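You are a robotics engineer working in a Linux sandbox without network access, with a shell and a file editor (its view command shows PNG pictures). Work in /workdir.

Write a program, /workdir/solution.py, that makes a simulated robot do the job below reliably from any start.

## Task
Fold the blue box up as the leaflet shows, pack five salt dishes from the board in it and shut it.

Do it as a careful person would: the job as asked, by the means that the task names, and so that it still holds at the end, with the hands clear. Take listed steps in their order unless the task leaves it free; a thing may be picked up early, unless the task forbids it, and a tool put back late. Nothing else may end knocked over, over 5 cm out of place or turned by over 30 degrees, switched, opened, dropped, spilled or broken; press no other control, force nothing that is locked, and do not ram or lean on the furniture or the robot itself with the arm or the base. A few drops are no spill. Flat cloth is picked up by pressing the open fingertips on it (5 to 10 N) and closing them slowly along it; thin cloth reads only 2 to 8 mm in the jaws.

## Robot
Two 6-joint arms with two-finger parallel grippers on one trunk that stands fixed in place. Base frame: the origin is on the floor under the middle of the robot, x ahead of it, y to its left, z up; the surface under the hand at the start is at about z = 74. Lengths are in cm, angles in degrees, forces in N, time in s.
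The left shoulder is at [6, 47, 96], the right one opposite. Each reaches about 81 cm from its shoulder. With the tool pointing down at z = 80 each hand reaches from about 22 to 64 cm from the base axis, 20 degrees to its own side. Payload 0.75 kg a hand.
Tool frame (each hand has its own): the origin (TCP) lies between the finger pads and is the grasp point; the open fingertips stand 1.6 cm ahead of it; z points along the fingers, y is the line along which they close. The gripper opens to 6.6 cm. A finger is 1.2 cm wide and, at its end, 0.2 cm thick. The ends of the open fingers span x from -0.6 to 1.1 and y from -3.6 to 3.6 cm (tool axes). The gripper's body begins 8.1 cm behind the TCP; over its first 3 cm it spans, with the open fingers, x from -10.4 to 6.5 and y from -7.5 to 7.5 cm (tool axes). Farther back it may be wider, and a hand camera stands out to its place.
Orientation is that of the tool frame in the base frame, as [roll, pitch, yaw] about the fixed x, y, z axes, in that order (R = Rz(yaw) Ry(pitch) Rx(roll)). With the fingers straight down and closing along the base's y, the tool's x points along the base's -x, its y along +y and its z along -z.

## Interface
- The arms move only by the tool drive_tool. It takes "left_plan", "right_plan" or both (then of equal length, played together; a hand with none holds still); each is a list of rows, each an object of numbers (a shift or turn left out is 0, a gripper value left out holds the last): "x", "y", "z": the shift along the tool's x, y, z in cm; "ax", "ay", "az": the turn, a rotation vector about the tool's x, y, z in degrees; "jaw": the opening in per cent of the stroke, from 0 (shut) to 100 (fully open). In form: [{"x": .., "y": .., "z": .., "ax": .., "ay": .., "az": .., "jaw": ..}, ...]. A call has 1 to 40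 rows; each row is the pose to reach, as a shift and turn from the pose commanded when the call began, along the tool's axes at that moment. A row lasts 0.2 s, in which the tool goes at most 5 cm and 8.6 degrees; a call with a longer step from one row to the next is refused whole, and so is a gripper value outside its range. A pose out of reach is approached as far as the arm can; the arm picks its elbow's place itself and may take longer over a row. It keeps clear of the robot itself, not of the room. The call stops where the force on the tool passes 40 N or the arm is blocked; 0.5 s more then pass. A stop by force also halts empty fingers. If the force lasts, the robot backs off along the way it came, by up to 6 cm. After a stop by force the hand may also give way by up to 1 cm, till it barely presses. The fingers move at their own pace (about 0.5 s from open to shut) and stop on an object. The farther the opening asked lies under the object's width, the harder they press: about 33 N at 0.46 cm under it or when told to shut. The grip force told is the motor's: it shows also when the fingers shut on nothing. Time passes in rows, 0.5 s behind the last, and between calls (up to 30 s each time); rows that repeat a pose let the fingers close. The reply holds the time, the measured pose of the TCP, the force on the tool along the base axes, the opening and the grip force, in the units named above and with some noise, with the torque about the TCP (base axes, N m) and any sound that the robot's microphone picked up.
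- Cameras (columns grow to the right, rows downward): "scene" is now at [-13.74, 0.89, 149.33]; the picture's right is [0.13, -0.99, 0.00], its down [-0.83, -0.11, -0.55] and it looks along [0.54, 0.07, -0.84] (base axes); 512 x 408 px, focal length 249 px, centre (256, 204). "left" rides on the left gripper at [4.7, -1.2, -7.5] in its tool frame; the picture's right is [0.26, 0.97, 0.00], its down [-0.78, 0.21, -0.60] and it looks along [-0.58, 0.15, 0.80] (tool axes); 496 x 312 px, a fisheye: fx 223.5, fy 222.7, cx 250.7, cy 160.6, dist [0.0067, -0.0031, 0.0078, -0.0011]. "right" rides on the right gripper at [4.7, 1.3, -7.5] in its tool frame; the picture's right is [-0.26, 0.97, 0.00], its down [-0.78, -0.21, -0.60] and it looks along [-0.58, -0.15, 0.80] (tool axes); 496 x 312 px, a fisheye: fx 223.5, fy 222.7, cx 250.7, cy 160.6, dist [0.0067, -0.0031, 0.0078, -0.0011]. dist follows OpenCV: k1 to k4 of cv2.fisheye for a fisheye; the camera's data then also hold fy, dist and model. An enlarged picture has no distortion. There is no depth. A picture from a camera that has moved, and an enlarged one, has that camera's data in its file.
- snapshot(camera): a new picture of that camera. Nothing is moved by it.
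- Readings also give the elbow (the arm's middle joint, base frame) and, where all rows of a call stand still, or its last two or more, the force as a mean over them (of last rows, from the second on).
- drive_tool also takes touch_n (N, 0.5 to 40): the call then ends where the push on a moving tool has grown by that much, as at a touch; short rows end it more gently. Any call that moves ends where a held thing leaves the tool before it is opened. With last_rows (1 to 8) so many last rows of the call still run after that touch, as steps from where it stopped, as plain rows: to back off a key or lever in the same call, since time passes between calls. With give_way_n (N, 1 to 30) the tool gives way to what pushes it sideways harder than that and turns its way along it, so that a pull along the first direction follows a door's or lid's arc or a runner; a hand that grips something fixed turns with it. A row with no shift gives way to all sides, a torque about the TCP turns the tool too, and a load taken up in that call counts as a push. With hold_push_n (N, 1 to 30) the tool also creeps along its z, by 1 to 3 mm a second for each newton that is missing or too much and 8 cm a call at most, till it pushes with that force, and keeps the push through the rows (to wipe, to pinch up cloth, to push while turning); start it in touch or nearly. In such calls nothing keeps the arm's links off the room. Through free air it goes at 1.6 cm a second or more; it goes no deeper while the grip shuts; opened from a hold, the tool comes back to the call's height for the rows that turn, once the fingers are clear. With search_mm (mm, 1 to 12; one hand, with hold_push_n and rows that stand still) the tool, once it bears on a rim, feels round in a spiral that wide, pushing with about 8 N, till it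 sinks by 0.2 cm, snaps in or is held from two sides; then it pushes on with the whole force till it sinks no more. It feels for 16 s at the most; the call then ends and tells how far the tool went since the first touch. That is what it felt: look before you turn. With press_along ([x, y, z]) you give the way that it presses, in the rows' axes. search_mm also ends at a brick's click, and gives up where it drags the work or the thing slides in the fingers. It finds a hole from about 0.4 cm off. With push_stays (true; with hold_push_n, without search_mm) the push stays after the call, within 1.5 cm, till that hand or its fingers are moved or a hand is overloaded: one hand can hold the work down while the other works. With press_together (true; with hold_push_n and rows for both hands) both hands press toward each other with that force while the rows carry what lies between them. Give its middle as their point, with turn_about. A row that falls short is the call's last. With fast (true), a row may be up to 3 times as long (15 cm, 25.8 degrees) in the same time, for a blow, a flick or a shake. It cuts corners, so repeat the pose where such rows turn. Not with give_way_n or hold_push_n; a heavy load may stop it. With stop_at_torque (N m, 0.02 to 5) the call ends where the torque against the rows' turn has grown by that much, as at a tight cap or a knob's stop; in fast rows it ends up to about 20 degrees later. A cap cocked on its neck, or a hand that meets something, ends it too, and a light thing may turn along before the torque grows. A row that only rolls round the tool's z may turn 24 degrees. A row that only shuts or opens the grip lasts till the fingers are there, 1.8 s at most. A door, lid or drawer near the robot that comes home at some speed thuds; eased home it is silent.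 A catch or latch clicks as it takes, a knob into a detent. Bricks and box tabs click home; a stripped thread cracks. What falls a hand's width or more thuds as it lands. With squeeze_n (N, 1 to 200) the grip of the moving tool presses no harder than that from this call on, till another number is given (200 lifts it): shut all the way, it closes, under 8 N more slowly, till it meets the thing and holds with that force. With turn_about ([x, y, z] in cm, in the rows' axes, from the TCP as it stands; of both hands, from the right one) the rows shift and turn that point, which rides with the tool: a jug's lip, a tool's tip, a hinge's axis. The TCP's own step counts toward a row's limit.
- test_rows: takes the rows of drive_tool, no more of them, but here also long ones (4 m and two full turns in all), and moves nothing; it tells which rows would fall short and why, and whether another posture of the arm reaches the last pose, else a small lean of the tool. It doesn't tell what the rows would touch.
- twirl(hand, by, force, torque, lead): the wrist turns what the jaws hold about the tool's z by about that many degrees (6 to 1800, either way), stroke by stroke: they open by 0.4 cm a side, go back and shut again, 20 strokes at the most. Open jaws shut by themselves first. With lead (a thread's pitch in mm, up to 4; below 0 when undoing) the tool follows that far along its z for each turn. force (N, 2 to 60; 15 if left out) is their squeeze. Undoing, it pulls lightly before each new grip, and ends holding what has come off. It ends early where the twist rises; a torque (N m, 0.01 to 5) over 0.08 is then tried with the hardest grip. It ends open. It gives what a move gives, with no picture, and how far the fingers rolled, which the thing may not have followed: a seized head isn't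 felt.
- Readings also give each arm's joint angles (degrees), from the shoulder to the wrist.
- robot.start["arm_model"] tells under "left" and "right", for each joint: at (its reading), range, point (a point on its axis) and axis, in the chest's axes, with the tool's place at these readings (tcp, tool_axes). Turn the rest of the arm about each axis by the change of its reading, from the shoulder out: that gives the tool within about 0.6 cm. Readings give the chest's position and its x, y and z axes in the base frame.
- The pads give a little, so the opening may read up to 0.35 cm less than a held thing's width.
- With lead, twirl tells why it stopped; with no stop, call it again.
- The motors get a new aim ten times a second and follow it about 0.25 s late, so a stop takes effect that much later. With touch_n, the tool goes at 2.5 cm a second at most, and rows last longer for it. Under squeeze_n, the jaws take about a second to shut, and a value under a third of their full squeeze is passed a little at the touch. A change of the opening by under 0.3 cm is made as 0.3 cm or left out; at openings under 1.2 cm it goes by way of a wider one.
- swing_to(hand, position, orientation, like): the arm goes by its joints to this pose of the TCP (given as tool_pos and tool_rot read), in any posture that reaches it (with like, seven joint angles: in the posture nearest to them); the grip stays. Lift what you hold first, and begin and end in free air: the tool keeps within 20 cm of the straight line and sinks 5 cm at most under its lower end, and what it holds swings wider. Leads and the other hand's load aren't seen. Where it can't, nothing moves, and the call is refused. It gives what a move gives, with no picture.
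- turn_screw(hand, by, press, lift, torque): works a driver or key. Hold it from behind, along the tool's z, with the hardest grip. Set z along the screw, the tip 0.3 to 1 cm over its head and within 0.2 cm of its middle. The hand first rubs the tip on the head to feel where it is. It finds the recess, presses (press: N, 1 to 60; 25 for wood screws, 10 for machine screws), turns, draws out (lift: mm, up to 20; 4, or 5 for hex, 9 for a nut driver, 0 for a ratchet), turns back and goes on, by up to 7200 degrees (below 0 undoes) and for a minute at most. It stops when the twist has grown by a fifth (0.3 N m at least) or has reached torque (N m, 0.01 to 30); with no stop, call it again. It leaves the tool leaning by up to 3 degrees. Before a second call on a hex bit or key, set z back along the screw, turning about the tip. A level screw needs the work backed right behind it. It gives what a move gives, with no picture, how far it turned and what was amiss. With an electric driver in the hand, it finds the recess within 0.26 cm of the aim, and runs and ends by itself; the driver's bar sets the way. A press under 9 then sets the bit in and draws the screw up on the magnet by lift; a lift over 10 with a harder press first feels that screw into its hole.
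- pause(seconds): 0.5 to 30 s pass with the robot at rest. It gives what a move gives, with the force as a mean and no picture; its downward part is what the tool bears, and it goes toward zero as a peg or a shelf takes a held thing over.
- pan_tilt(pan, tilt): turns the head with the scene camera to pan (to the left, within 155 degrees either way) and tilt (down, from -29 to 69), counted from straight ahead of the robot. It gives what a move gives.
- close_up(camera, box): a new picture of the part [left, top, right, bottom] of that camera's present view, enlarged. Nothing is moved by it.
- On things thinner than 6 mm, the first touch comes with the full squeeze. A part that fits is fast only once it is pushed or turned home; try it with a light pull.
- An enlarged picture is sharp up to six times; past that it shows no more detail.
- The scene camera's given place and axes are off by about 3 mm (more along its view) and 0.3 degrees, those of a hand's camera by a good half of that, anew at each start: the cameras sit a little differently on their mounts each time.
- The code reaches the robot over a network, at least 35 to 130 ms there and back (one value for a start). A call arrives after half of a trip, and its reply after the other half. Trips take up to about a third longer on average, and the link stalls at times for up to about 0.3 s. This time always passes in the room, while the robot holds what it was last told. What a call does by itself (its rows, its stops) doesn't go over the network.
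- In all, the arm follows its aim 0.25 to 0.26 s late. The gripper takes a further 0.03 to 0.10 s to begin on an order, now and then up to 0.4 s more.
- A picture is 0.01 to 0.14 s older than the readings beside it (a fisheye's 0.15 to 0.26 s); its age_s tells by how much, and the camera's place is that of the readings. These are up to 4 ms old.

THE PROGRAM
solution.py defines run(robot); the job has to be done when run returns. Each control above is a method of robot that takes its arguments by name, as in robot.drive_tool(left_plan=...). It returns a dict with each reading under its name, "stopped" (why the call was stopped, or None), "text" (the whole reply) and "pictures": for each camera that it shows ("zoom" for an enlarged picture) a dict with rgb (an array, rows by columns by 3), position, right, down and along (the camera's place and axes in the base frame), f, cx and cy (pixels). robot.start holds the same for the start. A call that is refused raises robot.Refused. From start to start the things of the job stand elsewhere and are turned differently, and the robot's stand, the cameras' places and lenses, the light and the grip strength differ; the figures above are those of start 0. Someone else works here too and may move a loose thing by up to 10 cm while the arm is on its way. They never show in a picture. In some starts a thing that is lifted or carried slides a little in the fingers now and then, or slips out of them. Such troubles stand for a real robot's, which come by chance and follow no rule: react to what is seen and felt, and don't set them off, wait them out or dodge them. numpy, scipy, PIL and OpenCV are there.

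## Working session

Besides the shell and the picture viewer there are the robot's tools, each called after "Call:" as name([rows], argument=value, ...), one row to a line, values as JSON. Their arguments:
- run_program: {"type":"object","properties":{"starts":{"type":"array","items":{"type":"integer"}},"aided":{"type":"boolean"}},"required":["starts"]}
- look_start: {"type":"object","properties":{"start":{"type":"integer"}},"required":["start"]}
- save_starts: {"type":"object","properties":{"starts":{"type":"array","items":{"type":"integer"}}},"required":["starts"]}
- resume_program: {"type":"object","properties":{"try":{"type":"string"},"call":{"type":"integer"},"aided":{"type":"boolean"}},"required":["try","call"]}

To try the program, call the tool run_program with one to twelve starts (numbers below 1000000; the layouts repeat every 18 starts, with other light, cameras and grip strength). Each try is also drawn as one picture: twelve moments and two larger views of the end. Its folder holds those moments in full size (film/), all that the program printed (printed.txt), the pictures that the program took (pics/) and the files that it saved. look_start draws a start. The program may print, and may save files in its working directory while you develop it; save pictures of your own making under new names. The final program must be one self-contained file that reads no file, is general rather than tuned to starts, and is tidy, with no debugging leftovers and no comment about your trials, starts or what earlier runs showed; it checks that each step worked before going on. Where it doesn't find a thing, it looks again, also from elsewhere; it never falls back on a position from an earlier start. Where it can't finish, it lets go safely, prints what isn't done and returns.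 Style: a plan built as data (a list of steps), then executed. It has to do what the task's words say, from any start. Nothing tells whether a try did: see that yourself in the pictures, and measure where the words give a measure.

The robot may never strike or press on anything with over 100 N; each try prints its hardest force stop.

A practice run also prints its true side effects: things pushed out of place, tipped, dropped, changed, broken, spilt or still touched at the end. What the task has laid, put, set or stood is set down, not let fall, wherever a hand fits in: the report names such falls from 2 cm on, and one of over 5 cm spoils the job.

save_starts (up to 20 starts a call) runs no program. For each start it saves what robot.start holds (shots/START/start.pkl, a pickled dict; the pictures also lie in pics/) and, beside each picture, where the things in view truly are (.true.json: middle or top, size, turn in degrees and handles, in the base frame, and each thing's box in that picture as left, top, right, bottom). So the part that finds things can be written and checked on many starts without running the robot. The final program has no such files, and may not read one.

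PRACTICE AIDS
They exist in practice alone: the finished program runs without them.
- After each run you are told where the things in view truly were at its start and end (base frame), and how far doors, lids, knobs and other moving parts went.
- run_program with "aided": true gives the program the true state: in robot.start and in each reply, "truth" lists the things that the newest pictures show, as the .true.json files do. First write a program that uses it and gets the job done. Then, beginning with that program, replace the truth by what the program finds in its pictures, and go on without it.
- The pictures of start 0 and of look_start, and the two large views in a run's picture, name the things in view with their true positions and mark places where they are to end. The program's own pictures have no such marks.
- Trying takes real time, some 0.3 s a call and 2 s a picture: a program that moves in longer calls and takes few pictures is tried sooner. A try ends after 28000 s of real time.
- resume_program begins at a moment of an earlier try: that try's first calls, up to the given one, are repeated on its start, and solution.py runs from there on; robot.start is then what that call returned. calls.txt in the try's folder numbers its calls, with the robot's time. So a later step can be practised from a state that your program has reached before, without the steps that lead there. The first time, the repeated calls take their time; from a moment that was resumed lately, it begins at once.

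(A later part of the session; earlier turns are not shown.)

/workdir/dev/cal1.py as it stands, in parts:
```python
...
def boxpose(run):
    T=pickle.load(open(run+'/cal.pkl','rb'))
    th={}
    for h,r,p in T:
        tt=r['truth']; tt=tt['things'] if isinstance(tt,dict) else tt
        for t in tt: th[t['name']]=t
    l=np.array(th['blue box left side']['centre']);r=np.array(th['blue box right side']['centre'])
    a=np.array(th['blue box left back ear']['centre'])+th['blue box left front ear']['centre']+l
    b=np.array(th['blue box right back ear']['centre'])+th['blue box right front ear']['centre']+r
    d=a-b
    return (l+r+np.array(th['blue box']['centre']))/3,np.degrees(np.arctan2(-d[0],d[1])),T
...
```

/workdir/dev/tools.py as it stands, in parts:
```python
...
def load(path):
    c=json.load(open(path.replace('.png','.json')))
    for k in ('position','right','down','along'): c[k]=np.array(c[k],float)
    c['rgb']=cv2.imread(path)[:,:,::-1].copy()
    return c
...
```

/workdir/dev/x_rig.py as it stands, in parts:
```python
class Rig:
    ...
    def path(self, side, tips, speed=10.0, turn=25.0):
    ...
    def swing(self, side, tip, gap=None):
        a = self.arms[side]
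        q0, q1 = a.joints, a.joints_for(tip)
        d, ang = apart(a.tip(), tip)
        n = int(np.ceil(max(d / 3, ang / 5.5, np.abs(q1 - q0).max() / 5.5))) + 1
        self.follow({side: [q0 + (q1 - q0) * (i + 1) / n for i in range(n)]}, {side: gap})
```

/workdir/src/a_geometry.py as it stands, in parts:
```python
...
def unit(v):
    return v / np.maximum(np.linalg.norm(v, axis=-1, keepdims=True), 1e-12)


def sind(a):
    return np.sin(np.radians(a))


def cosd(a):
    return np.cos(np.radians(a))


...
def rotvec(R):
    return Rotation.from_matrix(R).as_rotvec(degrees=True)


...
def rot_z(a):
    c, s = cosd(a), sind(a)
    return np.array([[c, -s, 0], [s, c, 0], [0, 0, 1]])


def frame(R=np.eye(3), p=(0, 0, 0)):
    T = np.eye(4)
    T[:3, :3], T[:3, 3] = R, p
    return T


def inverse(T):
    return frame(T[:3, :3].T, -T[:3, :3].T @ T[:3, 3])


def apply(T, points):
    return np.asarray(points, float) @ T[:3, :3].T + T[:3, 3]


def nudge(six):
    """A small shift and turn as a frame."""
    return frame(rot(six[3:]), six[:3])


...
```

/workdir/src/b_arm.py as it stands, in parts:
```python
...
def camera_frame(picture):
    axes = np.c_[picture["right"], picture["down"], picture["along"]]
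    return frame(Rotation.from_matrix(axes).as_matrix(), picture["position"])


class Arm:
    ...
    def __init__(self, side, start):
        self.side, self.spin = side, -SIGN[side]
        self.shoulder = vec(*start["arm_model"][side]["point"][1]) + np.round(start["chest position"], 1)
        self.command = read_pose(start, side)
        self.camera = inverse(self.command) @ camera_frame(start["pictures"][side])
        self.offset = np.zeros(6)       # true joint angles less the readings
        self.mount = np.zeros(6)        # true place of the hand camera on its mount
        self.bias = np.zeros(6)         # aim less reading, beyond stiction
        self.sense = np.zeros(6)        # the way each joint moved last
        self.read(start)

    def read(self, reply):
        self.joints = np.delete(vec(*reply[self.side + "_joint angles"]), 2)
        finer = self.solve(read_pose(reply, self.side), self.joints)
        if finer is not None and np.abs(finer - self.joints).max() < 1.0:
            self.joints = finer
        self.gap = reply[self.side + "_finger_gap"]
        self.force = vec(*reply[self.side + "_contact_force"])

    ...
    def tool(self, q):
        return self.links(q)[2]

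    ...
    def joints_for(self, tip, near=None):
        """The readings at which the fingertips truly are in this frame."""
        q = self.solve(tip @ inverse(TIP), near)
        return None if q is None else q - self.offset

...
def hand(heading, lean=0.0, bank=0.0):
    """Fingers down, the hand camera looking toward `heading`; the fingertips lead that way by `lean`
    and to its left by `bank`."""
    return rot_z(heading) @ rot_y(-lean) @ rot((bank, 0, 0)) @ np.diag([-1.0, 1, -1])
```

```bash
cd /workdir/src && cat > d_vision.py <<'EOF'
# ---------------------------------------------------------------- pictures

class View:
    """A picture with its camera's true frame (columns: right, down, along)."""

    def __init__(self, picture, pose):
        self.pose, self.rgb = pose, picture["rgb"]
        self.focal = vec(picture["f"], picture.get("fy", picture["f"]))
        self.centre = vec(picture["cx"], picture["cy"])
        self.dist = picture["dist"] if picture.get("model") == "fisheye" else None
        self.colour = self.rgb.astype(np.float32)
        self.blue = self.colour[..., 2] - self.colour[..., 0]
        self.hue = self.blue / (self.colour[..., 2] + self.colour[..., 0] + 12)

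    def project(self, points, pose=None):
        local = apply(inverse(self.pose if pose is None else pose), points)
        if self.dist is None:
            return self.centre + self.focal * local[..., :2] / np.maximum(local[..., 2:], 1e-3)
        r = np.maximum(np.linalg.norm(local[..., :2], axis=-1, keepdims=True), 1e-9)
        t = np.arctan2(r, local[..., 2:])
        bent = t * (1 + sum(k * t ** (2 * i + 2) for i, k in enumerate(self.dist)))
        return self.centre + self.focal * local[..., :2] * bent / r

    def rays(self, pixels):
        m = (np.asarray(pixels, float) - self.centre) / self.focal
        if self.dist is None:
            local = np.concatenate([m, np.ones_like(m[..., :1])], -1)
        else:
            bent = t = np.maximum(np.linalg.norm(m, axis=-1, keepdims=True), 1e-9)
            for _ in range(4):
                t = bent / (1 + sum(k * t ** (2 * i + 2) for i, k in enumerate(self.dist)))
            local = np.concatenate([m / bent * np.sin(t), np.cos(t)], -1)
        return unit(local @ self.pose[:3, :3].T)

    def on_level(self, pixels, z):
        rays, eye = self.rays(pixels), self.pose[:3, 3]
        return eye + rays * (z - eye[2]) / np.minimum(rays[..., 2:], -1e-3)

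    def holds(self, pixels, margin=3):
        size = vec(*self.rgb.shape[1::-1])
        ok = np.all((pixels > margin) & (pixels < size - margin), axis=-1)
        if self.dist is not None:
            ok &= np.linalg.norm((pixels - self.centre) / self.focal, axis=-1) < 1.05
        return ok

    @staticmethod
    def sample(layer, pixels):
        return map_coordinates(layer, [pixels[..., 1] - 0.5, pixels[..., 0] - 0.5], order=1, mode="nearest")


def outline_samples(spacing=0.4):
    """Points along every panel's outline on the flat blank: panel, point, direction of the edge, way out."""
    rows = []
    for k, (_, _, _, outline) in enumerate(PANELS.values()):
        corners = np.array(outline, float)
        for a, b in zip(corners, np.roll(corners, -1, 0)):
            length, along = np.linalg.norm(b - a), unit(b - a)
            out = vec(-along[1], along[0])
            if cv2.pointPolygonTest(corners.astype(np.float32), tuple((a + b) / 2 + 0.02 * out), False) > 0:
                out = -out
            if length > 0.7:
                count = int(length / spacing)
                for t in 0.2 + (length - 0.4) * (np.arange(count) + 0.5) / count:
                    rows.append([k, *(a + t * along), CARD / 2, *along, 0, *out, 0])
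    rows = np.array(rows)
    return rows[:, 0].astype(int), rows[:, 1:4], rows[:, 4:7], rows[:, 7:10]


EDGE_PANEL, EDGE_POINT, EDGE_ALONG, EDGE_OUT = outline_samples()
GRID = 20


def panel_masks():
    masks = np.zeros((len(PANELS), 44 * GRID, 38 * GRID), np.uint8)
    for mask, (_, _, _, outline) in zip(masks, PANELS.values()):
        corners = (np.array(outline) + (17, 19)) * GRID - 0.5
        cv2.fillPoly(mask, [np.round(corners[:, ::-1] * 16).astype(np.int32)], 1, shift=4)
    return masks.astype(bool)


PANEL_MASKS = panel_masks()


def cast(frames, eye, rays):
    """How far each ray runs to each panel; infinite where it misses."""
    depth = np.full((len(frames), len(rays)), np.inf)
    for k, T in enumerate(frames):
        origin, way = apply(inverse(T), eye), rays @ T[:3, :3]
        for level in (0.0, CARD):
            t = (level - origin[2]) / np.where(np.abs(way[:, 2]) < 1e-9, 1e-9, way[:, 2])
            cell = np.floor(np.clip((origin[:2] + t[:, None] * way[:, :2] + (17, 19)) * GRID, 0,
                                    np.array(PANEL_MASKS.shape[1:]) - 1)).astype(int)
            hit = (t > 0) & PANEL_MASKS[k, cell[:, 0], cell[:, 1]]
            depth[k] = np.where(hit, np.minimum(depth[k], t), depth[k])
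    return depth


def place(frames, panel, points):
    return np.einsum("nij,nj->ni", frames[panel, :3, :3], points) + frames[panel, :3, 3]


def visible_edges(box, view):
    """The box's edge points that the view shows: panel, point on the blank, pixel, the way out in the picture,
    and the panel seen behind (-1 for none)."""
    frames, eye = np.array(list(box.frames().values())), view.pose[:3, 3]
    turn = frames[EDGE_PANEL, :3, :3]
    to_eye = np.einsum("nji,nj->ni", turn, eye - place(frames, EDGE_PANEL, EDGE_POINT))
    face = np.sign(to_eye[:, 2])
    points = EDGE_POINT + np.outer(np.where((to_eye * EDGE_OUT).sum(1) > 0, -face, face), Z_AXIS) * CARD / 2
    world = place(frames, EDGE_PANEL, points)
    pixels = view.project(world)
    along = unit(view.project(place(frames, EDGE_PANEL, points + 0.02 * EDGE_ALONG)) - pixels)
    normal = np.c_[-along[:, 1], along[:, 0]]
    inward = view.project(place(frames, EDGE_PANEL, EDGE_POINT - 0.3 * EDGE_OUT)) - pixels
    normal *= -np.sign((inward * normal).sum(1))[:, None]
    keep = np.flatnonzero(view.holds(pixels) & ((world - eye) @ view.pose[:3, 2] > 1))
    panel, points, pixels, normal = EDGE_PANEL[keep], points[keep], pixels[keep], normal[keep]
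    distance = np.linalg.norm(world[keep] - eye, axis=1)
    depth = cast(frames, eye, view.rays(np.r_[pixels - normal, pixels + 2.5 * normal]))
    before, behind = depth[:, :len(keep)], depth[:, len(keep):]
    before[panel, np.arange(len(keep))] = np.inf
    seen = (before.min(0) > distance - 0.35) & (behind.min(0) > distance - 0.6)
    behind = np.where(np.isinf(behind.min(0)), -1, behind.argmin(0))
    return panel[seen], points[seen], pixels[seen], normal[seen], behind[seen]


def match_outline(box, view, reach):
    """Where the box's outline against the background lies in the picture, within `reach` pixels of the model's."""
    panel, points, pixels, normal, behind = visible_edges(box, view)
    free = behind < 0
    panel, points, pixels, normal = panel[free], points[free], pixels[free], normal[free]
    steps = np.arange(-reach, reach + 0.1, 0.5)
    line = pixels[:, None] + normal[:, None] * steps[None, :, None]
    n = normal[:, None]
    drop = view.sample(view.blue, line - n) - view.sample(view.blue, line + n)
    drop *= (view.sample(view.hue, line - 2.5 * n) > 0.1) & (view.sample(view.hue, line + 2.5 * n) < -0.05)
    drop *= view.holds(line)
    best = (drop * (1 - 0.3 * np.abs(steps) / reach)).argmax(1)
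    peak = drop[np.arange(len(best)), best]
    weight = np.clip(drop - 0.6 * peak[:, None], 0, None) * (np.abs(steps - steps[best][:, None]) < 2.5)
    shift = (weight * steps).sum(1) / np.maximum(weight.sum(1), 1e-9)
    found = peak > 22
    return panel[found], points[found], (pixels + normal * shift[:, None])[found], normal[found]


def misfit(box, view, match, pose=None):
    panel, points, target, normal = match
    world = place(np.array(list(box.frames().values())), panel, points)
    return ((view.project(world, pose) - target) * normal).sum(1)


def locate_camera(box, view, reaches=(30, 20, 12, 7, 4, 3)):
    """Correct the view's frame so that the box's outline fits. Returns the matched edge points."""
    for reach in reaches:
        match = match_outline(box, view, reach)
        if len(match[0]) < 30:
            return None
        fit = least_squares(lambda x: np.r_[misfit(box, view, match, view.pose @ nudge(x)), 0.2 * x],
                            np.zeros(6), loss="soft_l1", f_scale=0.3 + reach / 10, max_nfev=15)
        view.pose = view.pose @ nudge(fit.x)
    good = np.abs(misfit(box, view, match)) < 0.8
    return tuple(m[good] for m in match) if good.sum() >= 60 and good.mean() > 0.7 else None


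def find_blank(view, table):
    """The flat blank's pose, roughly, by matching its shape on the table."""
    cell = 0.5
    x, y = np.meshgrid(np.arange(0, 85, cell), np.arange(-75, 45, cell), indexing="ij")
    pixels = view.project(np.stack([x, y, np.full_like(x, table + CARD)], -1))
    hue = view.sample(view.hue, pixels)
    bright = view.sample(view.colour.max(2), pixels) > 70
    evidence = (((hue > 0.13) * 1.0 - (hue < -0.08)) * bright * view.holds(pixels)).astype(np.float32)
    shape, best = PANEL_MASKS.any(0), (0.0, None)
    u, v = np.meshgrid(*[np.arange(-30, 30, cell)] * 2, indexing="ij")
    padded = cv2.copyMakeBorder(evidence, 60, 60, 60, 60, cv2.BORDER_CONSTANT, value=0)
    for yaw in np.arange(-90, 90, 2.0):
        i = np.clip((cosd(yaw) * u + sind(yaw) * v + 17) * GRID, 0, shape.shape[0] - 1).astype(int)
        j = np.clip((cosd(yaw) * v - sind(yaw) * u + 19) * GRID, 0, shape.shape[1] - 1).astype(int)
        inside = shape[i, j].astype(np.float32)
        template = 2 * inside - cv2.dilate(inside, np.ones((7, 7)))
        score = cv2.matchTemplate(padded, template, cv2.TM_CCORR) / inside.sum()
        i, j = np.unravel_index(score.argmax(), score.shape)
        if score[i, j] > best[0]:
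            best = score[i, j], frame(rot_z(yaw), (i * cell, j * cell - 75, table))
    return Box(best[1]) if best[0] > 0.45 else None


def calibrate(box, arms, scene_error, shots):
    """Fit the blank's place, the arms' joint offsets and the cameras' mounts to pictures of the flat blank.
    A shot is (side or None for the scene camera, readings or the given camera frame, view, match)."""
    def unpack(x):
        for k, side in enumerate(SIDES):
            arms[side].offset, arms[side].mount = x[10 + 12 * k:16 + 12 * k], x[16 + 12 * k:22 + 12 * k]
        return Box(box.pose @ frame(rot_z(x[3]), x[:3])), x[4:10]

    weights = []
    for _, _, view, match in shots:
        slope = np.array([misfit(box, view, match, view.pose @ nudge(d)) - misfit(box, view, match)
                          for d in 0.01 * np.eye(6)]) / 0.01
        spread = np.linalg.inv(slope @ slope.T + 1e-3 * np.eye(6)) * 0.7 ** 2
        weights.append(np.linalg.inv(np.linalg.cholesky(spread + np.diag([0.03] * 3 + [0.08] * 3) ** 2)))
    prior = np.r_[50, 50, 0.15, 50, 0.3, 0.3, 0.5, [0.3] * 3, np.tile([1.5, 1, 1.5, 4, 4, 4] + [0.18] * 6, 2)]

    def errors(x):
        moved, error = unpack(x)
        out = []
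        for (side, given, view, _), weight in zip(shots, weights):
            eye = given @ nudge(error) if side is None else arms[side].eye(given)
            step = inverse(inverse(box.pose) @ view.pose) @ inverse(moved.pose) @ eye
            out.append(weight @ np.r_[step[:3, 3], rotvec(step[:3, :3])])
        return np.r_[np.concatenate(out), x / prior]

    fit = least_squares(errors, np.zeros(34), loss="soft_l1", f_scale=2.0, x_scale=np.minimum(prior, 1))
    moved, scene_error[:] = unpack(fit.x)
    return moved, np.sqrt((fit.fun[:6 * len(shots)].reshape(-1, 6) ** 2).mean(1))


EOF
cd /workdir && cat > dev/lib.py <<'EOF'
import glob as _g
for _f in sorted(_g.glob('/workdir/src/[a-d]_*.py')): exec(compile(open(_f).read(),_f,'exec'))
import pickle, json, sys, time
np.set_printoptions(suppress=True,precision=2,linewidth=200)
def sheet(ims,cols,scale=1.0):
    h=max(i.shape[0] for i in ims); w=max(i.shape[1] for i in ims)
    rows=(len(ims)+cols-1)//cols
    o=np.zeros((rows*h,cols*w,3),np.uint8)
    for k,i in enumerate(ims):
        o[k//cols*h:k//cols*h+i.shape[0],k%cols*w:k%cols*w+i.shape[1]]=i
    if scale!=1: o=cv2.resize(o,None,fx=scale,fy=scale,interpolation=cv2.INTER_AREA if scale<1 else cv2.INTER_CUBIC)
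    return o
def truth_of(s):
    th={'dishes':[]}
    for c in ['scene','left','right']:
        for t in json.load(open(f'/workdir/shots/{s}/pics/000_{c}.true.json'))['things']:
            if t['name']=='salt dish':
                if t['centre'] not in th['dishes']: th['dishes'].append(t['centre'])
            else: th[t['name']]=t
    return th
def start_of(s): return pickle.load(open(f'/workdir/shots/{s}/start.pkl','rb'))
EOF
cat > dev/t1.py <<'EOF'
exec(open('/workdir/dev/lib.py').read())
ims=[]
for s in range(18):
    st=start_of(s); p=st['pictures']['scene']; v=View(p,camera_frame(p)); t0=time.time()
    b=find_blank(v,74.0); th=truth_of(s)['blue box']
    print(s,b.pose[:2,3]-th['centre'][:2],round(rotvec(b.pose[:3,:3])[2]-th['yaw']-90,1),round(time.time()-t0,2))
    S=3.6
    x,y=np.meshgrid(np.arange(85,5,-1/S),np.arange(50,-60,-1/S),indexing='ij')
    uv=v.project(np.stack([x,y,np.full_like(x,74)],-1)).astype(np.float32)-.5
    im=cv2.remap(v.rgb[:,:,::-1],uv[...,0],uv[...,1],cv2.INTER_CUBIC).copy()
    F=b.frames()
    px=lambda P:np.int32(np.c_[(50-P[:,1])*S,(85-P[:,0])*S])
    for n,(_,_,_,o) in PANELS.items(): cv2.polylines(im,[px(apply(F[n],np.c_[o,np.zeros(len(o))]))],True,(255,255,0))
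    cv2.polylines(im,[px(np.array([[17.5,50],[17.5,-60]]))],False,(0,0,255))
    for gx in range(20,85,10):
        for gy in range(-50,50,10): cv2.circle(im,tuple(px(np.array([[gx,gy]]))[0]),2 if gy==0 or gx==60 else 0,(0,0,255),-1)
    cv2.putText(im,str(s),(5,25),0,0.8,(0,0,255),2); ims.append(im)
cv2.imwrite('/workdir/v/a.png',sheet(ims,4))
EOF
python3 dev/t1.py
```

```text
0 [0.7 0.5] 0.0 0.13
1 [0.5 0.1] 1.0 0.12
2 [ 0.4 -0.2] 0.0 0.13
3 [0.7 0.5] -1.0 0.12
4 [-0.2  0. ] 1.0 0.12
5 [0.6 0.2] 1.0 0.12
6 [ 1.1 -0.6] 0.0 0.12
7 [-0.5 -0.2] 1.0 0.13
8 [-0.9  0.3] 0.0 0.12
9 [-0.6 -0.6] -1.0 0.12
10 [-0.1  0. ] 0.0 0.12
11 [-0.7 -0.7] 0.0 0.12
12 [ 0.6 -0.4] 1.0 0.12
13 [0.1 0.4] 0.0 0.13
14 [-0.6  0.1] -1.0 0.13
15 [-0.5  0.7] 1.0 0.12
16 [0.1 0.2] -1.0 0.13
17 [0.7 0. ] -1.0 0.13
```

View /workdir/v/a.png

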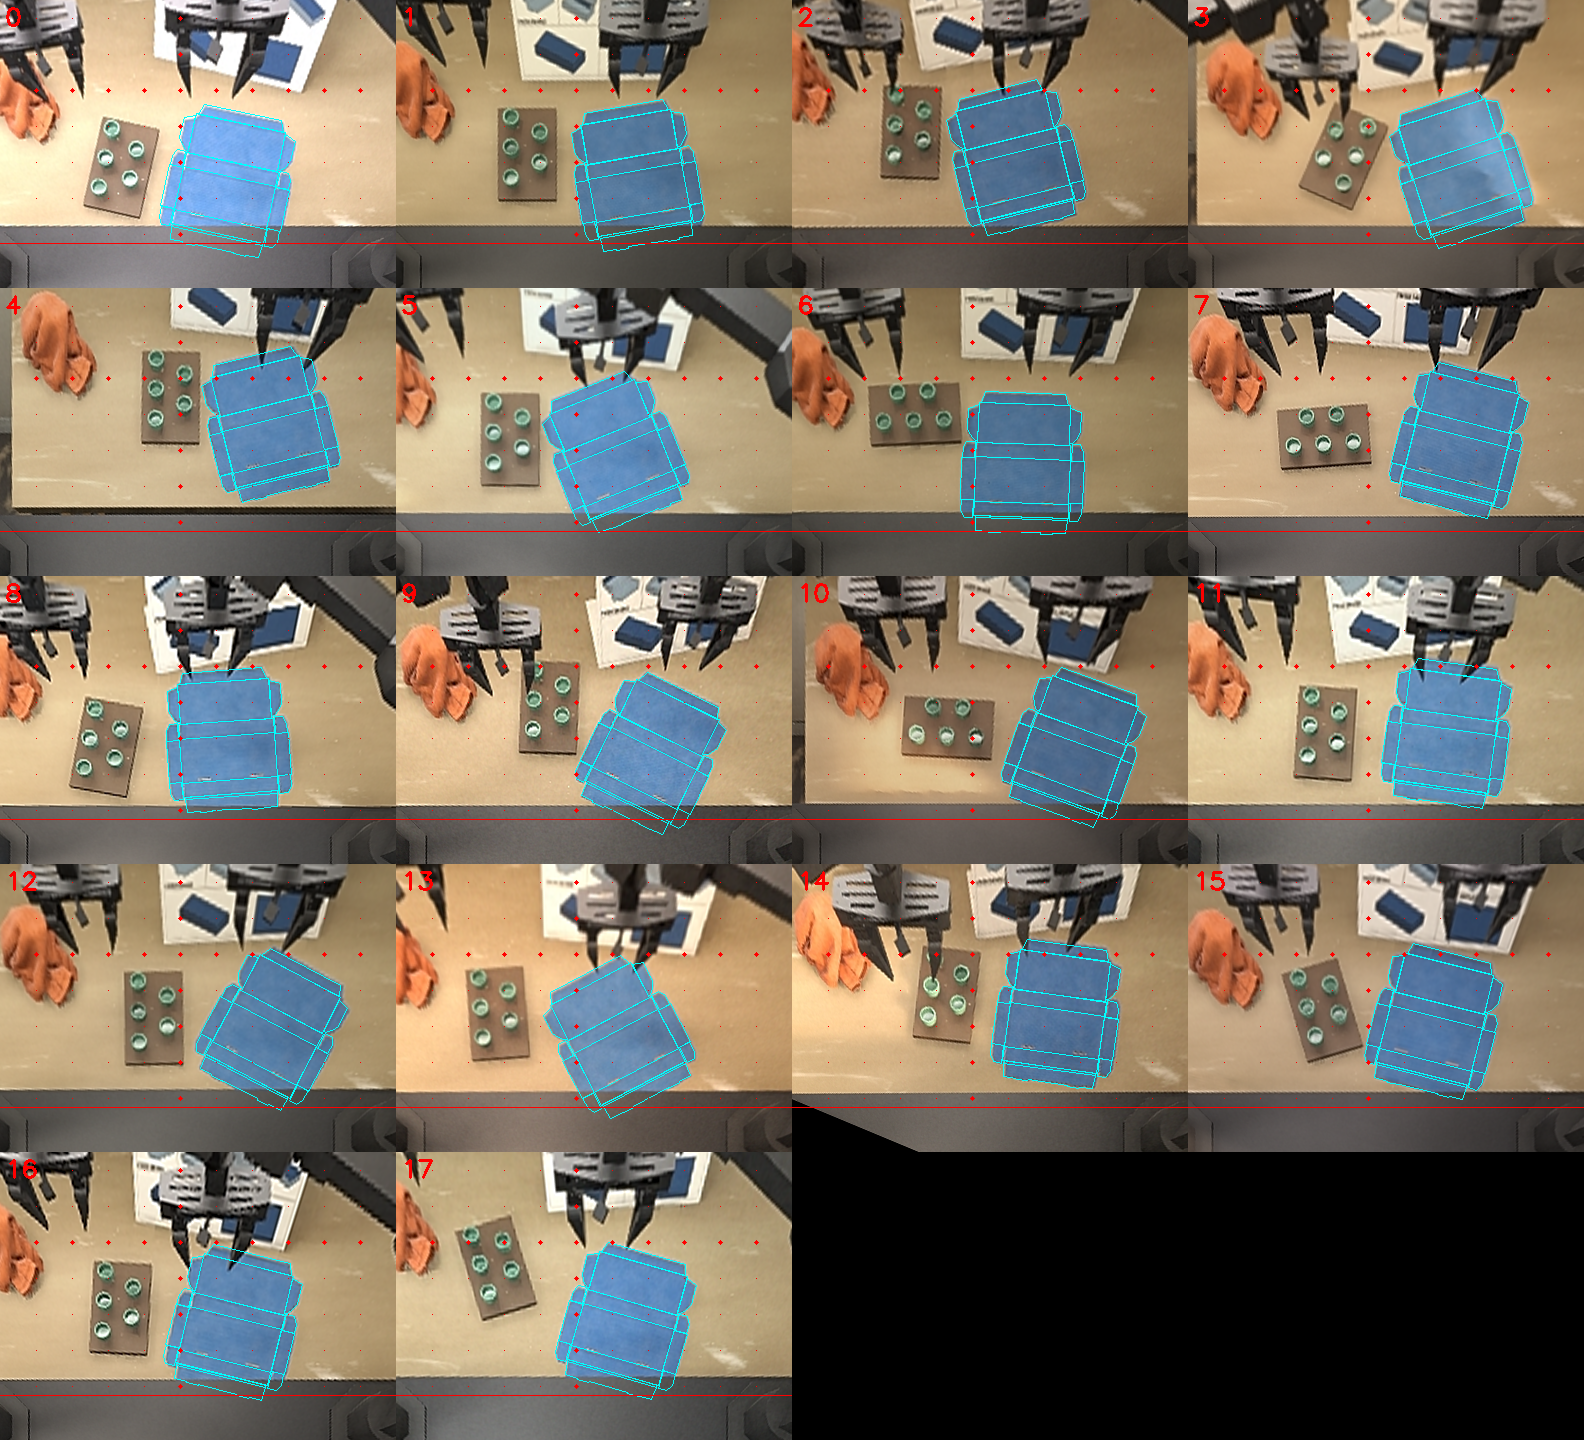

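```bash
cd /workdir && cat > dev/harness.py <<'EOF'
exec(open('/workdir/dev/lib.py').read())
exec(compile(open('/workdir/dev/x_rig.py').read(),'x_rig','exec'))
import builtins,os
_log=open('log.txt','w')
def print(*a,**k): builtins.print(*a,file=_log,flush=True)
class Counted:
    def __init__(s,robot,n=0): s.r=robot;s.n=n;s.start=robot.start;s.Refused=robot.Refused
    def __getattr__(s,k):
        f=getattr(s.r,k)
        def call(**kw):
            s.n+=1; return f(**kw)
        return call
def save(g,name):
    d={k:v for k,v in g.__dict__.items() if k not in('robot','arms','box')}
    d['arms']={s:a.__dict__ for s,a in g.arms.items()}; d['box']=g.box.__dict__; d['n']=g.robot.n
    pickle.dump(d,open(name+'.pkl','wb')); builtins.print('saved',name,'call',g.robot.n)
def restore(robot,path):
    d=pickle.load(open(path,'rb')); g=Rig.__new__(Rig); g.robot=Counted(robot,d.pop('n'))
    g.arms={}
    for s,v in d.pop('arms').items(): g.arms[s]=Arm.__new__(Arm); g.arms[s].__dict__.update(v)
    b=d.pop('box'); g.box=Box(b['pose'],b['angles']); g.__dict__.update(d); return g
def snap(g,side):
    r=g.robot.snapshot(camera=side); g.truth=r.get('truth'); return View(r['pictures'][side],g.arms[side].eye(g.arms[side].joints))
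def zoom(g,P,mag=4):
    v=g.scene; u=v.project(np.array(P,float)); w,h=256/mag,204/mag
    u=np.clip(u,(w,h),(512-w,408-h))
    r=g.robot.close_up(camera='scene',box=[int(u[0]-w),int(u[1]-h),int(u[0]+w),int(u[1]+h)]); g.truth=r.get('truth')
    p=r['pictures']['zoom']; return View(p,camera_frame(p)@nudge(g.scene_error))
def angles(g):
    T=g.truth; T=T['things'] if isinstance(T,dict) else T
    out={t['name'][9:]:t['now'] for t in T if 'now' in t and abs(t['now'])>0.6}
    b=[t for t in T if t['name']=='blue box']
    return (b[0]['centre'],b[0]['yaw']+90,b[0]['tilt']) if b else None,out
def keep(v,name): cv2.imwrite(name+'.png',v.rgb[:,:,::-1])
def setup(robot):
    g=Rig(Counted(robot)); p=robot.start['pictures']['scene']
    g.scene=View(p,camera_frame(p)); g.box=find_blank(g.scene,74.0); g.scene_error=np.zeros(6)
    shots=[]; c=g.box.pose[:3,3]
    def shot(side,T):
        g.swing(side,T,STROKE); r=g.robot.pause(seconds=0.5); g.arms[side].read(r)
        v=snap(g,side); m=locate_camera(g.box,v)
        print(side,g.arms[side].joints,m and len(m[0]))
        if m: shots.append((side,g.arms[side].joints,v,m))
    g.swing('left',frame(hand(-45),(30,25,95)))
    for off,h,l,b in [((0,0,14),0,0,0),((2,-6,11),60,25,0),((2,-8,9),100,30,0),((3,0,9),130,0,0),((0,5,9),-50,0,0),((0,0,9),20,0,-25)]:
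        shot('right',frame(hand(h,l,b),c+off))
    g.swing('right',frame(hand(30),(35,-45,95)))
    for off,h,l,b in [((0,16,14),-60,20,0),((0,12,10),-100,25,15),((0,12,10),-20,20,-25),((0,14,10),-130,10,25)]:
        shot('left',frame(hand(h,l,b),c+off))
    g.swing('left',frame(hand(-45),(30,25,95)))
    v=zoom(g,c+[5,0,0],2.5); given=v.pose; m=locate_camera(g.box,v,(12,7,4,3)); shots.append((None,given,v,m))
    g.box,res=calibrate(g.box,g.arms,g.scene_error,shots)
    print('box',g.box.pose[:3,3],rotvec(g.box.pose[:3,:3]),'res',res,'scene',g.scene_error)
    for a in g.arms.values(): print(a.offset,a.mount)
    save(g,'cal'); return g
EOF
cat > solution.py <<'EOF'
exec(open('/workdir/dev/harness.py').read())
def run(robot):
    g=setup(robot)
    a=g.arms['right']; eye=g.scene.pose[:3,3]; P=vec(33,-12,97); d=unit(P-eye); z=unit(np.cross(Z_AXIS,d)); 
    out=[]
    for name,R,gap in (('y',np.c_[np.cross(d,z),d,z],0),('x',np.c_[-d,np.cross(z,-d),z],0),('x',np.c_[-d,np.cross(z,-d),z],6.6)):
        T=frame(R,P+5*z)
        q=a.joints_for(T,vec(0,0,0,0,0,0)); print(q)
        Tr=a.tool(q)
        r=g.robot.swing_to(hand='right',position=list(Tr[:3,3]),orientation=list(Rotation.from_matrix(Tr[:3,:3]).as_euler('xyz',degrees=True)))
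        r=g.robot.drive_tool(right_plan=[{'jaw':gap/6.6*100}]*4); a.read(r); print(a.joints)
        for mag,back in ((6,5),(2.2,14)):
            v=zoom(g,apply(a.tip(),(0,0,-back)),mag); out.append((name,a.tip(),v.pose,v.focal,v.centre,v.rgb))
    pickle.dump(out,open('grip.pkl','wb'))
EOF
```

```text
(no output)
```

Call:
run_program(starts=[8], aided=true)

```text
start 8: the program crashed; ended at 59 s after 34 calls; force stops 0; side effects: none; picture: runs/006_start8/film.png
truly, at the start (base frame, cm): blue box middle [35.4, -13.8, 74.1], turned -86.0 degrees; salt dish middle [46.4, 22.6, 76.4], turned -100.0 degrees; blue box inside top [35.6, -13.8, 74.3], turned -86.0 degrees; salt dish middle [33.2, 17.3, 76.4], turned -100.0 degrees; salt dish middle [38.5, 24.0, 76.4], turned -100.0 degrees; salt dish middle [41.1, 15.8, 76.4], turned -100.0 degrees; salt dish middle [30.6, 25.5, 76.4], turned -100.0 degrees; board middle [37.8, 20.3, 74.6], turned -100.0 degrees; blue box left side middle [34.2, 1.3, 74.1], turned to 0.0 degrees (shut 90.0, open 0.0); blue box left back ear middle [42.3, 1.9, 74.1], turned to 0.0 degrees (shut 90.0, open 0.0); blue box left front ear middle [26.0, 0.6, 74.1], turned to 0.0 degrees (shut 90.0, open 0.0); blue box back wall middle [43.5, -13.1, 74.1], turned to -0.0 degrees (shut 90.0, open 0.0); blue box front wall middle [27.3, -14.4, 74.1], turned to -0.0 degrees (shut 90.0, open 0.0); blue box wall top middle [25.0, -14.6, 74.1], turned to -0.0 degrees (shut 90.0, open 0.0); blue box inner wall middle [22.8, -14.8, 74.1], turned to 0.0 degrees (shut 90.0, open 0.0); blue box left lid wing middle [50.3, 1.6, 74.1], turned to 0.0 degrees (shut 90.0, open 0.0)
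truly, at the end (base frame, cm): blue box middle [35.4, -13.8, 74.1], turned -86.0 degrees; salt dish middle [46.4, 22.6, 76.4], turned -100.0 degrees; blue box inside top [35.6, -13.8, 74.3], turned -86.0 degrees; salt dish middle [33.2, 17.3, 76.4], turned -100.0 degrees; salt dish middle [38.5, 24.0, 76.4], turned -100.0 degrees; salt dish middle [41.1, 15.8, 76.4], turned -100.0 degrees; salt dish middle [30.6, 25.5, 76.4], turned -100.0 degrees; board middle [37.8, 20.3, 74.6], turned -100.0 degrees; blue box right side middle [36.6, -28.8, 74.1], turned to 0.0 degrees (shut 90.0, open 0.0); blue box right front ear middle [28.4, -29.5, 74.1], turned to 0.0 degrees (shut 90.0, open 0.0); blue box right back ear middle [44.6, -28.2, 74.1], turned to 0.0 degrees (shut 90.0, open 0.0); blue box left side middle [34.2, 1.3, 74.1], turned to 0.0 degrees (shut 90.0, open 0.0); blue box left front ear middle [26.0, 0.6, 74.1], turned to 0.0 degrees (shut 90.0, open 0.0); blue box right lid wing middle [52.5, -26.6, 74.1], turned to 0.0 degrees (shut 90.0, open 0.0); blue box left back ear middle [42.3, 1.9, 74.1], turned to 0.0 degrees (shut 90.0, open 0.0); blue box left lid wing middle [50.3, 1.6, 74.1], turned to 0.0 degrees (shut 90.0, open 0.0)
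truly, parts that move: blue box left side turns from 90 (shut) to 0 (open) degrees: 0 at the start, 0 to 0 on the way, 0 at the end; blue box left back ear turns from 90 (shut) to 0 (open) degrees: 0 at the start, 0 to 0 on the way, 0 at the end; blue box left front ear turns from 90 (shut) to 0 (open) degrees: 0 at the start, 0 to 0 on the way, 0 at the end; blue box back wall turns from 90 (shut) to 0 (open) degrees: -0 at the start, -0 to -0 on the way, -0 at the end; blue box front wall turns from 90 (shut) to 0 (open) degrees: -0 at the start, -0 to -0 on the way, -0 at the end; blue box wall top turns from 90 (shut) to 0 (open) degrees: -0 at the start, -0 to -0 on the way, -0 at the end; blue box inner wall turns from 90 (shut) to 0 (open) degrees: 0 at the start, 0 to 0 on the way, 0 at the end; blue box left lid wing turns from 90 (shut) to 0 (open) degrees: 0 at the start, 0 to 0 on the way, 0 at the end
Traceback (most recent call last):
  File "solution.py", line 3, in run
    g=setup(robot)
  File "<string>", line 55, in setup
  File "<string>", line 16, in save
_pickle.PicklingError: Can't pickle <class '<run_path>.View'>: import of module '<run_path>' failed
```

```bash
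cd /workdir && cat runs/006_start8/log.txt; cat > dev/t2.py <<'EOF'
exec(open('/workdir/dev/lib.py').read())
ims=[]
for k,(name,T,pose,f,c,rgb) in enumerate(pickle.load(open('runs/006_start8/grip.pkl','rb'))):
    v=View({'rgb':rgb,'f':f[0],'cx':c[0],'cy':c[1]},pose)
    S,zr,wr=(45,(1,-10.5),(6,-6)) if k%2==0 else (17,(1.5,-29),(14,-14))
    w,z=np.meshgrid(np.arange(wr[0],wr[1],-1/S),np.arange(zr[0],zr[1],-1/S),indexing='ij')
    P=np.stack([w,0*w,z],-1) if name=='y' else np.stack([0*w,w,z],-1)
    uv=v.project(apply(T,P)).astype(np.float32)-.5
    im=cv2.remap(v.rgb[:,:,::-1],uv[...,0],uv[...,1],cv2.INTER_CUBIC); im=(255*(im/255.)**0.6).astype(np.uint8)
    st=1 if k%2==0 else 2
    for a in range(-28,2,st):
        for b in range(-14,15,st):
            cv2.circle(im,(int((zr[0]-a)*S),int((wr[0]-b)*S)),2 if b==0 or a==0 else 1,(0,0,255),-1)
        cv2.putText(im,str(a),(int((zr[0]-a)*S)-8,12),0,0.35,(255,0,0))
    for b in range(-14,15,st): cv2.putText(im,str(b),(2,int((wr[0]-b)*S)+4),0,0.35,(255,0,0))
    ims.append(im)
cv2.imwrite('v/a.png',sheet(ims[0::2]+ims[1::2],3))
EOF
python3 dev/t2.py
```

```text
right [49.23 22.22 91.62  0.27 66.64 49.32] 172
right [ 37.27   8.52 123.62  22.11  26.25 -40.71] 197
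right [  24.8    16.6   118.45   43.5    45.47 -106.77] 148
right [ 46.88  29.09  90.35  -0.14  60.37 -83.05] 143
right [ 53.28  32.35  84.51  -0.62  62.96 103.17] 202
right [ 58.86  36.59  80.86 -19.75  79.16  45.78] 154
left [57.05 25.82 88.53  0.76 46.26 -3.5 ] 218
left [ 57.85  31.29  90.72   9.05  30.06 -45.68] 209
left [55.85 30.84 92.45 19.92 28.   16.07] 174
left [ 58.5   28.69  94.15   1.43  30.46 -69.95] 215
box [ 35.54 -13.92  74.12] [0.   0.   4.65] res [0.56 0.29 0.37 0.38 0.55 0.62 0.54 0.52 0.88 0.32 0.24] scene [ 0.32 -0.24  0.38  0.29 -0.02 -0.29]
[-0.36  0.26 -0.75  1.24  0.49  1.23] [-0.11 -0.05  0.2  -0.01  0.24  0.18]
[ 0.74 -0.14  0.22 -1.57 -0.8  -3.46] [-0.04 -0.02  0.3   0.03 -0.05 -0.04]Traceback (most recent call last):
  File "/workdir/dev/t2.py", line 3, in <module>
    for k,(name,T,pose,f,c,rgb) in enumerate(pickle.load(open('runs/006_start8/grip.pkl','rb'))):
                                                         ~~~~^^^^^^^^^^^^^^^^^^^^^^^^^^^^^^^^^
FileNotFoundError: [Errno 2] No such file or directory: 'runs/006_start8/grip.pkl'
```

View /workdir/v/a.png

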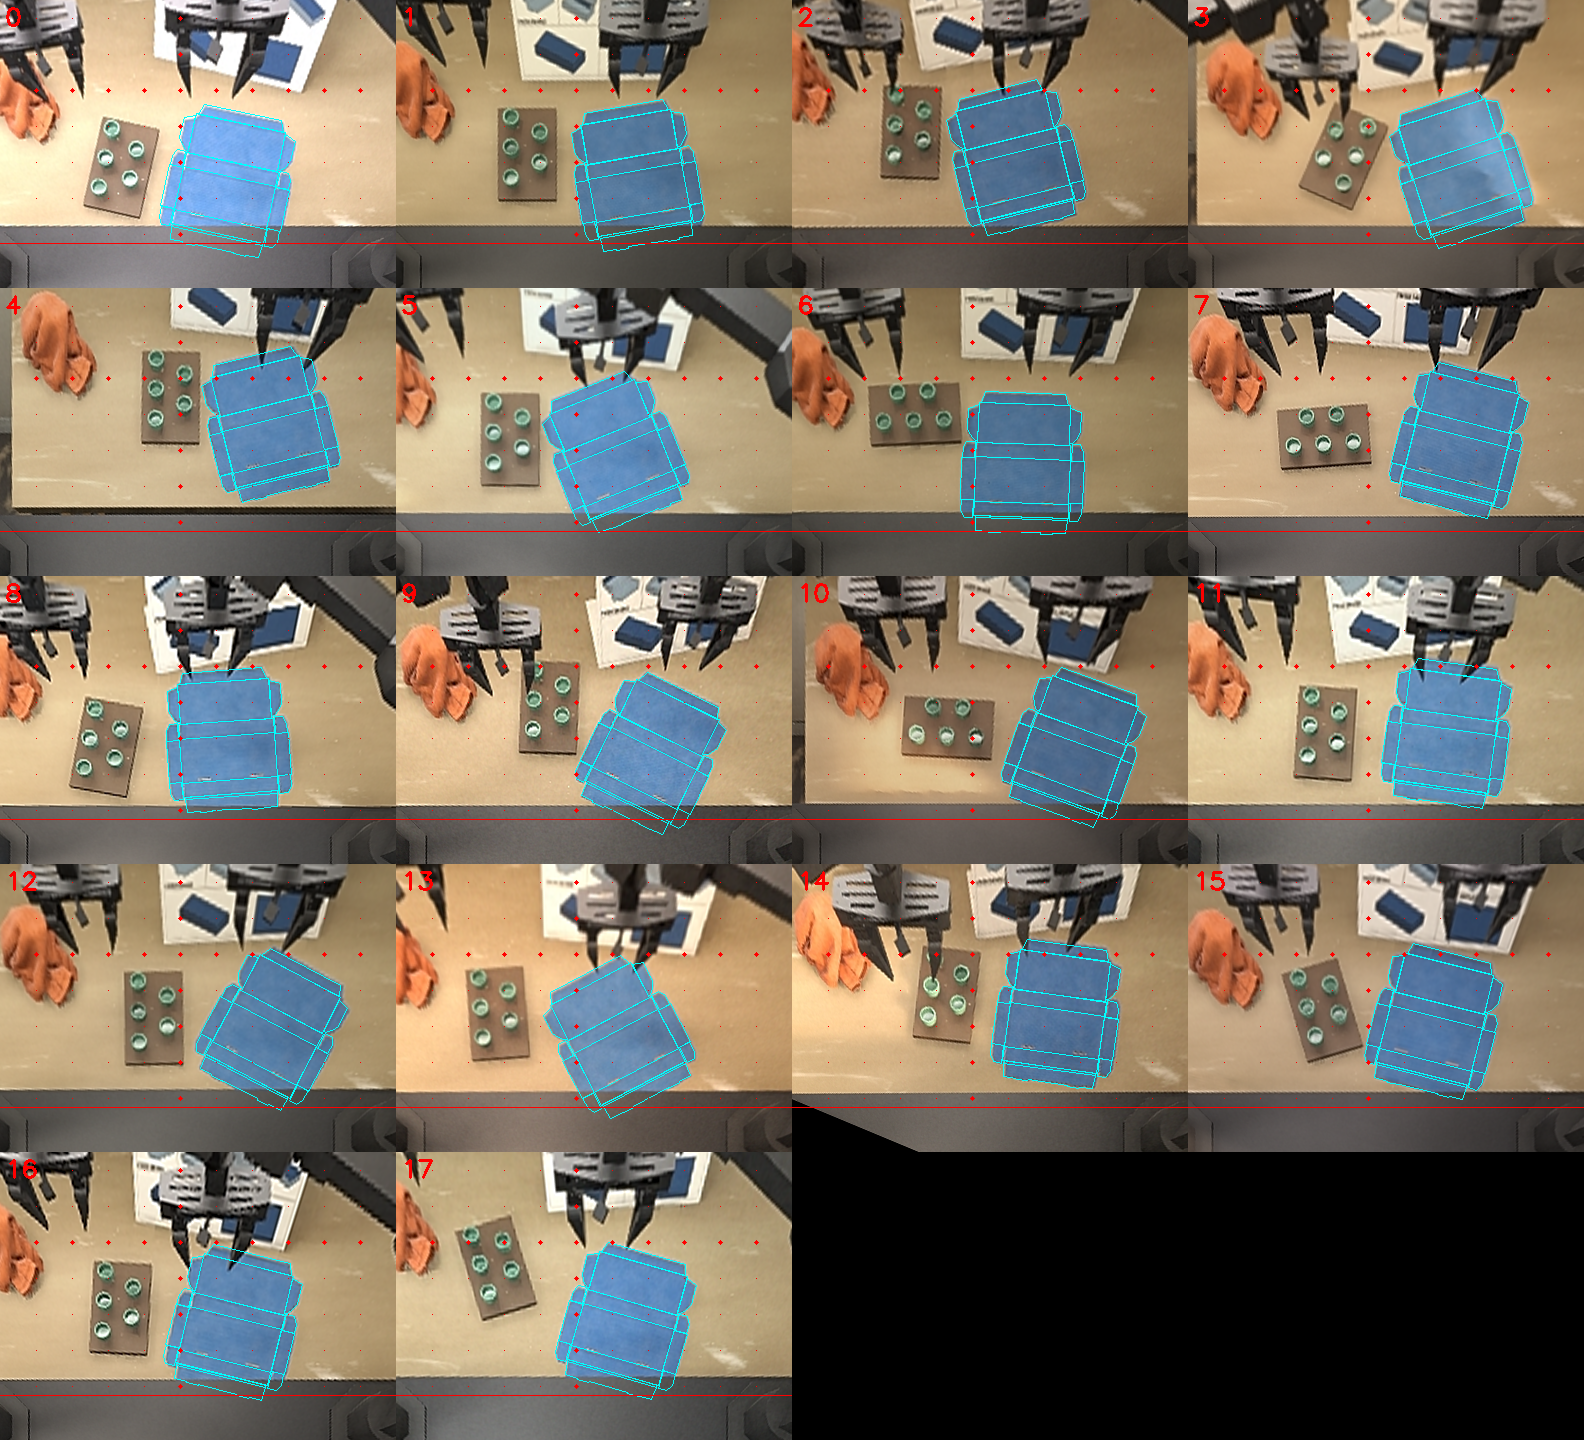

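```bash
cd /workdir && python3 - <<'EOF'
s=open('dev/harness.py').read()
a=s.index('def save(g,name)'); b=s.index('def snap(')
s=s[:a]+'''def save(g,name):
    r=g.robot; g.robot=None; pickle.dump((g,r.n),open(name+'.pkl','wb')); g.robot=r; builtins.print('saved',name,'call',r.n)
def restore(robot,path):
    g,n=pickle.load(open('/workdir/runs/'+path+'.pkl','rb')); g.robot=Counted(robot,n); return g
'''+s[b:]
open('dev/harness.py','w').write(s)
s=open('solution.py').read().replace("exec(open('/workdir/dev/harness.py').read())","import sys; sys.path.insert(0,'/workdir/dev')\nfrom harness import *")
open('solution.py','w').write(s)
EOF
sed -i 's/006_start8/007_start8/' dev/t2.py
```

```text
(no output)
```

Call:
run_program(starts=[8], aided=true)

```text
start 8: the program ran to its end; ended at 73 s after 46 calls; force stops 0; side effects: none; picture: runs/007_start8/film.png
truly, at the start (base frame, cm): blue box middle [35.4, -13.8, 74.1], turned -86.0 degrees; salt dish middle [46.4, 22.6, 76.4], turned -100.0 degrees; blue box inside top [35.6, -13.8, 74.3], turned -86.0 degrees; salt dish middle [33.2, 17.3, 76.4], turned -100.0 degrees; salt dish middle [38.5, 24.0, 76.4], turned -100.0 degrees; salt dish middle [41.1, 15.8, 76.4], turned -100.0 degrees; salt dish middle [30.6, 25.5, 76.4], turned -100.0 degrees; board middle [37.8, 20.3, 74.6], turned -100.0 degrees; blue box left side middle [34.2, 1.3, 74.1], turned to 0.0 degrees (shut 90.0, open 0.0); blue box left back ear middle [42.3, 1.9, 74.1], turned to 0.0 degrees (shut 90.0, open 0.0); blue box left front ear middle [26.0, 0.6, 74.1], turned to 0.0 degrees (shut 90.0, open 0.0); blue box back wall middle [43.5, -13.1, 74.1], turned to -0.0 degrees (shut 90.0, open 0.0); blue box front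 wall middle [27.3, -14.4, 74.1], turned to -0.0 degrees (shut 90.0, open 0.0); blue box wall top middle [25.0, -14.6, 74.1], turned to -0.0 degrees (shut 90.0, open 0.0); blue box inner wall middle [22.8, -14.8, 74.1], turned to 0.0 degrees (shut 90.0, open 0.0); blue box left lid wing middle [50.3, 1.6, 74.1], turned to 0.0 degrees (shut 90.0, open 0.0)
truly, at the end (base frame, cm): blue box middle [35.4, -13.8, 74.1], turned -86.0 degrees; salt dish middle [46.4, 22.6, 76.4], turned -100.0 degrees; blue box inside top [35.6, -13.8, 74.3], turned -86.0 degrees; salt dish middle [33.2, 17.3, 76.4], turned -100.0 degrees; salt dish middle [38.5, 24.0, 76.4], turned -100.0 degrees; salt dish middle [41.1, 15.8, 76.4], turned -100.0 degrees; salt dish middle [30.6, 25.5, 76.4], turned -100.0 degrees; blue box front wall middle [27.3, -14.4, 74.1], turned to -0.0 degrees (shut 90.0, open 0.0); board middle [37.8, 20.3, 74.6], turned -100.0 degrees; blue box left side middle [34.2, 1.3, 74.1], turned to 0.0 degrees (shut 90.0, open 0.0); blue box wall top middle [25.0, -14.6, 74.1], turned to -0.0 degrees (shut 90.0, open 0.0); blue box back wall middle [43.5, -13.1, 74.1], turned to -0.0 degrees (shut 90.0, open 0.0); blue box left front ear middle [26.0, 0.6, 74.1], turned to 0.0 degrees (shut 90.0, open 0.0); blue box inner wall middle [22.8, -14.8, 74.1], turned to 0.0 degrees (shut 90.0, open 0.0); blue box left back ear middle [42.3, 1.9, 74.1], turned to 0.0 degrees (shut 90.0, open 0.0); blue box lid middle [51.1, -12.5, 74.1], turned to -0.0 degrees (shut 90.0, open 0.0)
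truly, parts that move: blue box left side turns from 90 (shut) to 0 (open) degrees: 0 at the start, 0 to 0 on the way, 0 at the end; blue box left back ear turns from 90 (shut) to 0 (open) degrees: 0 at the start, 0 to 0 on the way, 0 at the end; blue box left front ear turns from 90 (shut) to 0 (open) degrees: 0 at the start, 0 to 0 on the way, 0 at the end; blue box back wall turns from 90 (shut) to 0 (open) degrees: -0 at the start, -0 to -0 on the way, -0 at the end; blue box front wall turns from 90 (shut) to 0 (open) degrees: -0 at the start, -0 to -0 on the way, -0 at the end; blue box wall top turns from 90 (shut) to 0 (open) degrees: -0 at the start, -0 to -0 on the way, -0 at the end; blue box inner wall turns from 90 (shut) to 0 (open) degrees: 0 at the start, 0 to 0 on the way, 0 at the end; blue box left lid wing turns from 90 (shut) to 0 (open) degrees: 0 at the start, 0 to 0 on the way, 0 at the end
saved cal call 34
```

```bash
cd /workdir && tail -6 runs/007_start8/log.txt; python3 dev/t2.py
```

```text
[  38.96   17.42  132.66  -38.13  -65.38 -109.72]
[  38.95   17.68  132.65  -37.92  -65.22 -109.89]
[ 38.41  17.68 132.21 -38.75 -65.41 160.64]
[ 38.45  17.83 132.62 -39.08 -65.1  160.72]
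[ 38.41  17.68 132.21 -38.75 -65.41 160.64]
[ 38.4   18.06 132.58 -39.08 -65.38 160.72]
```

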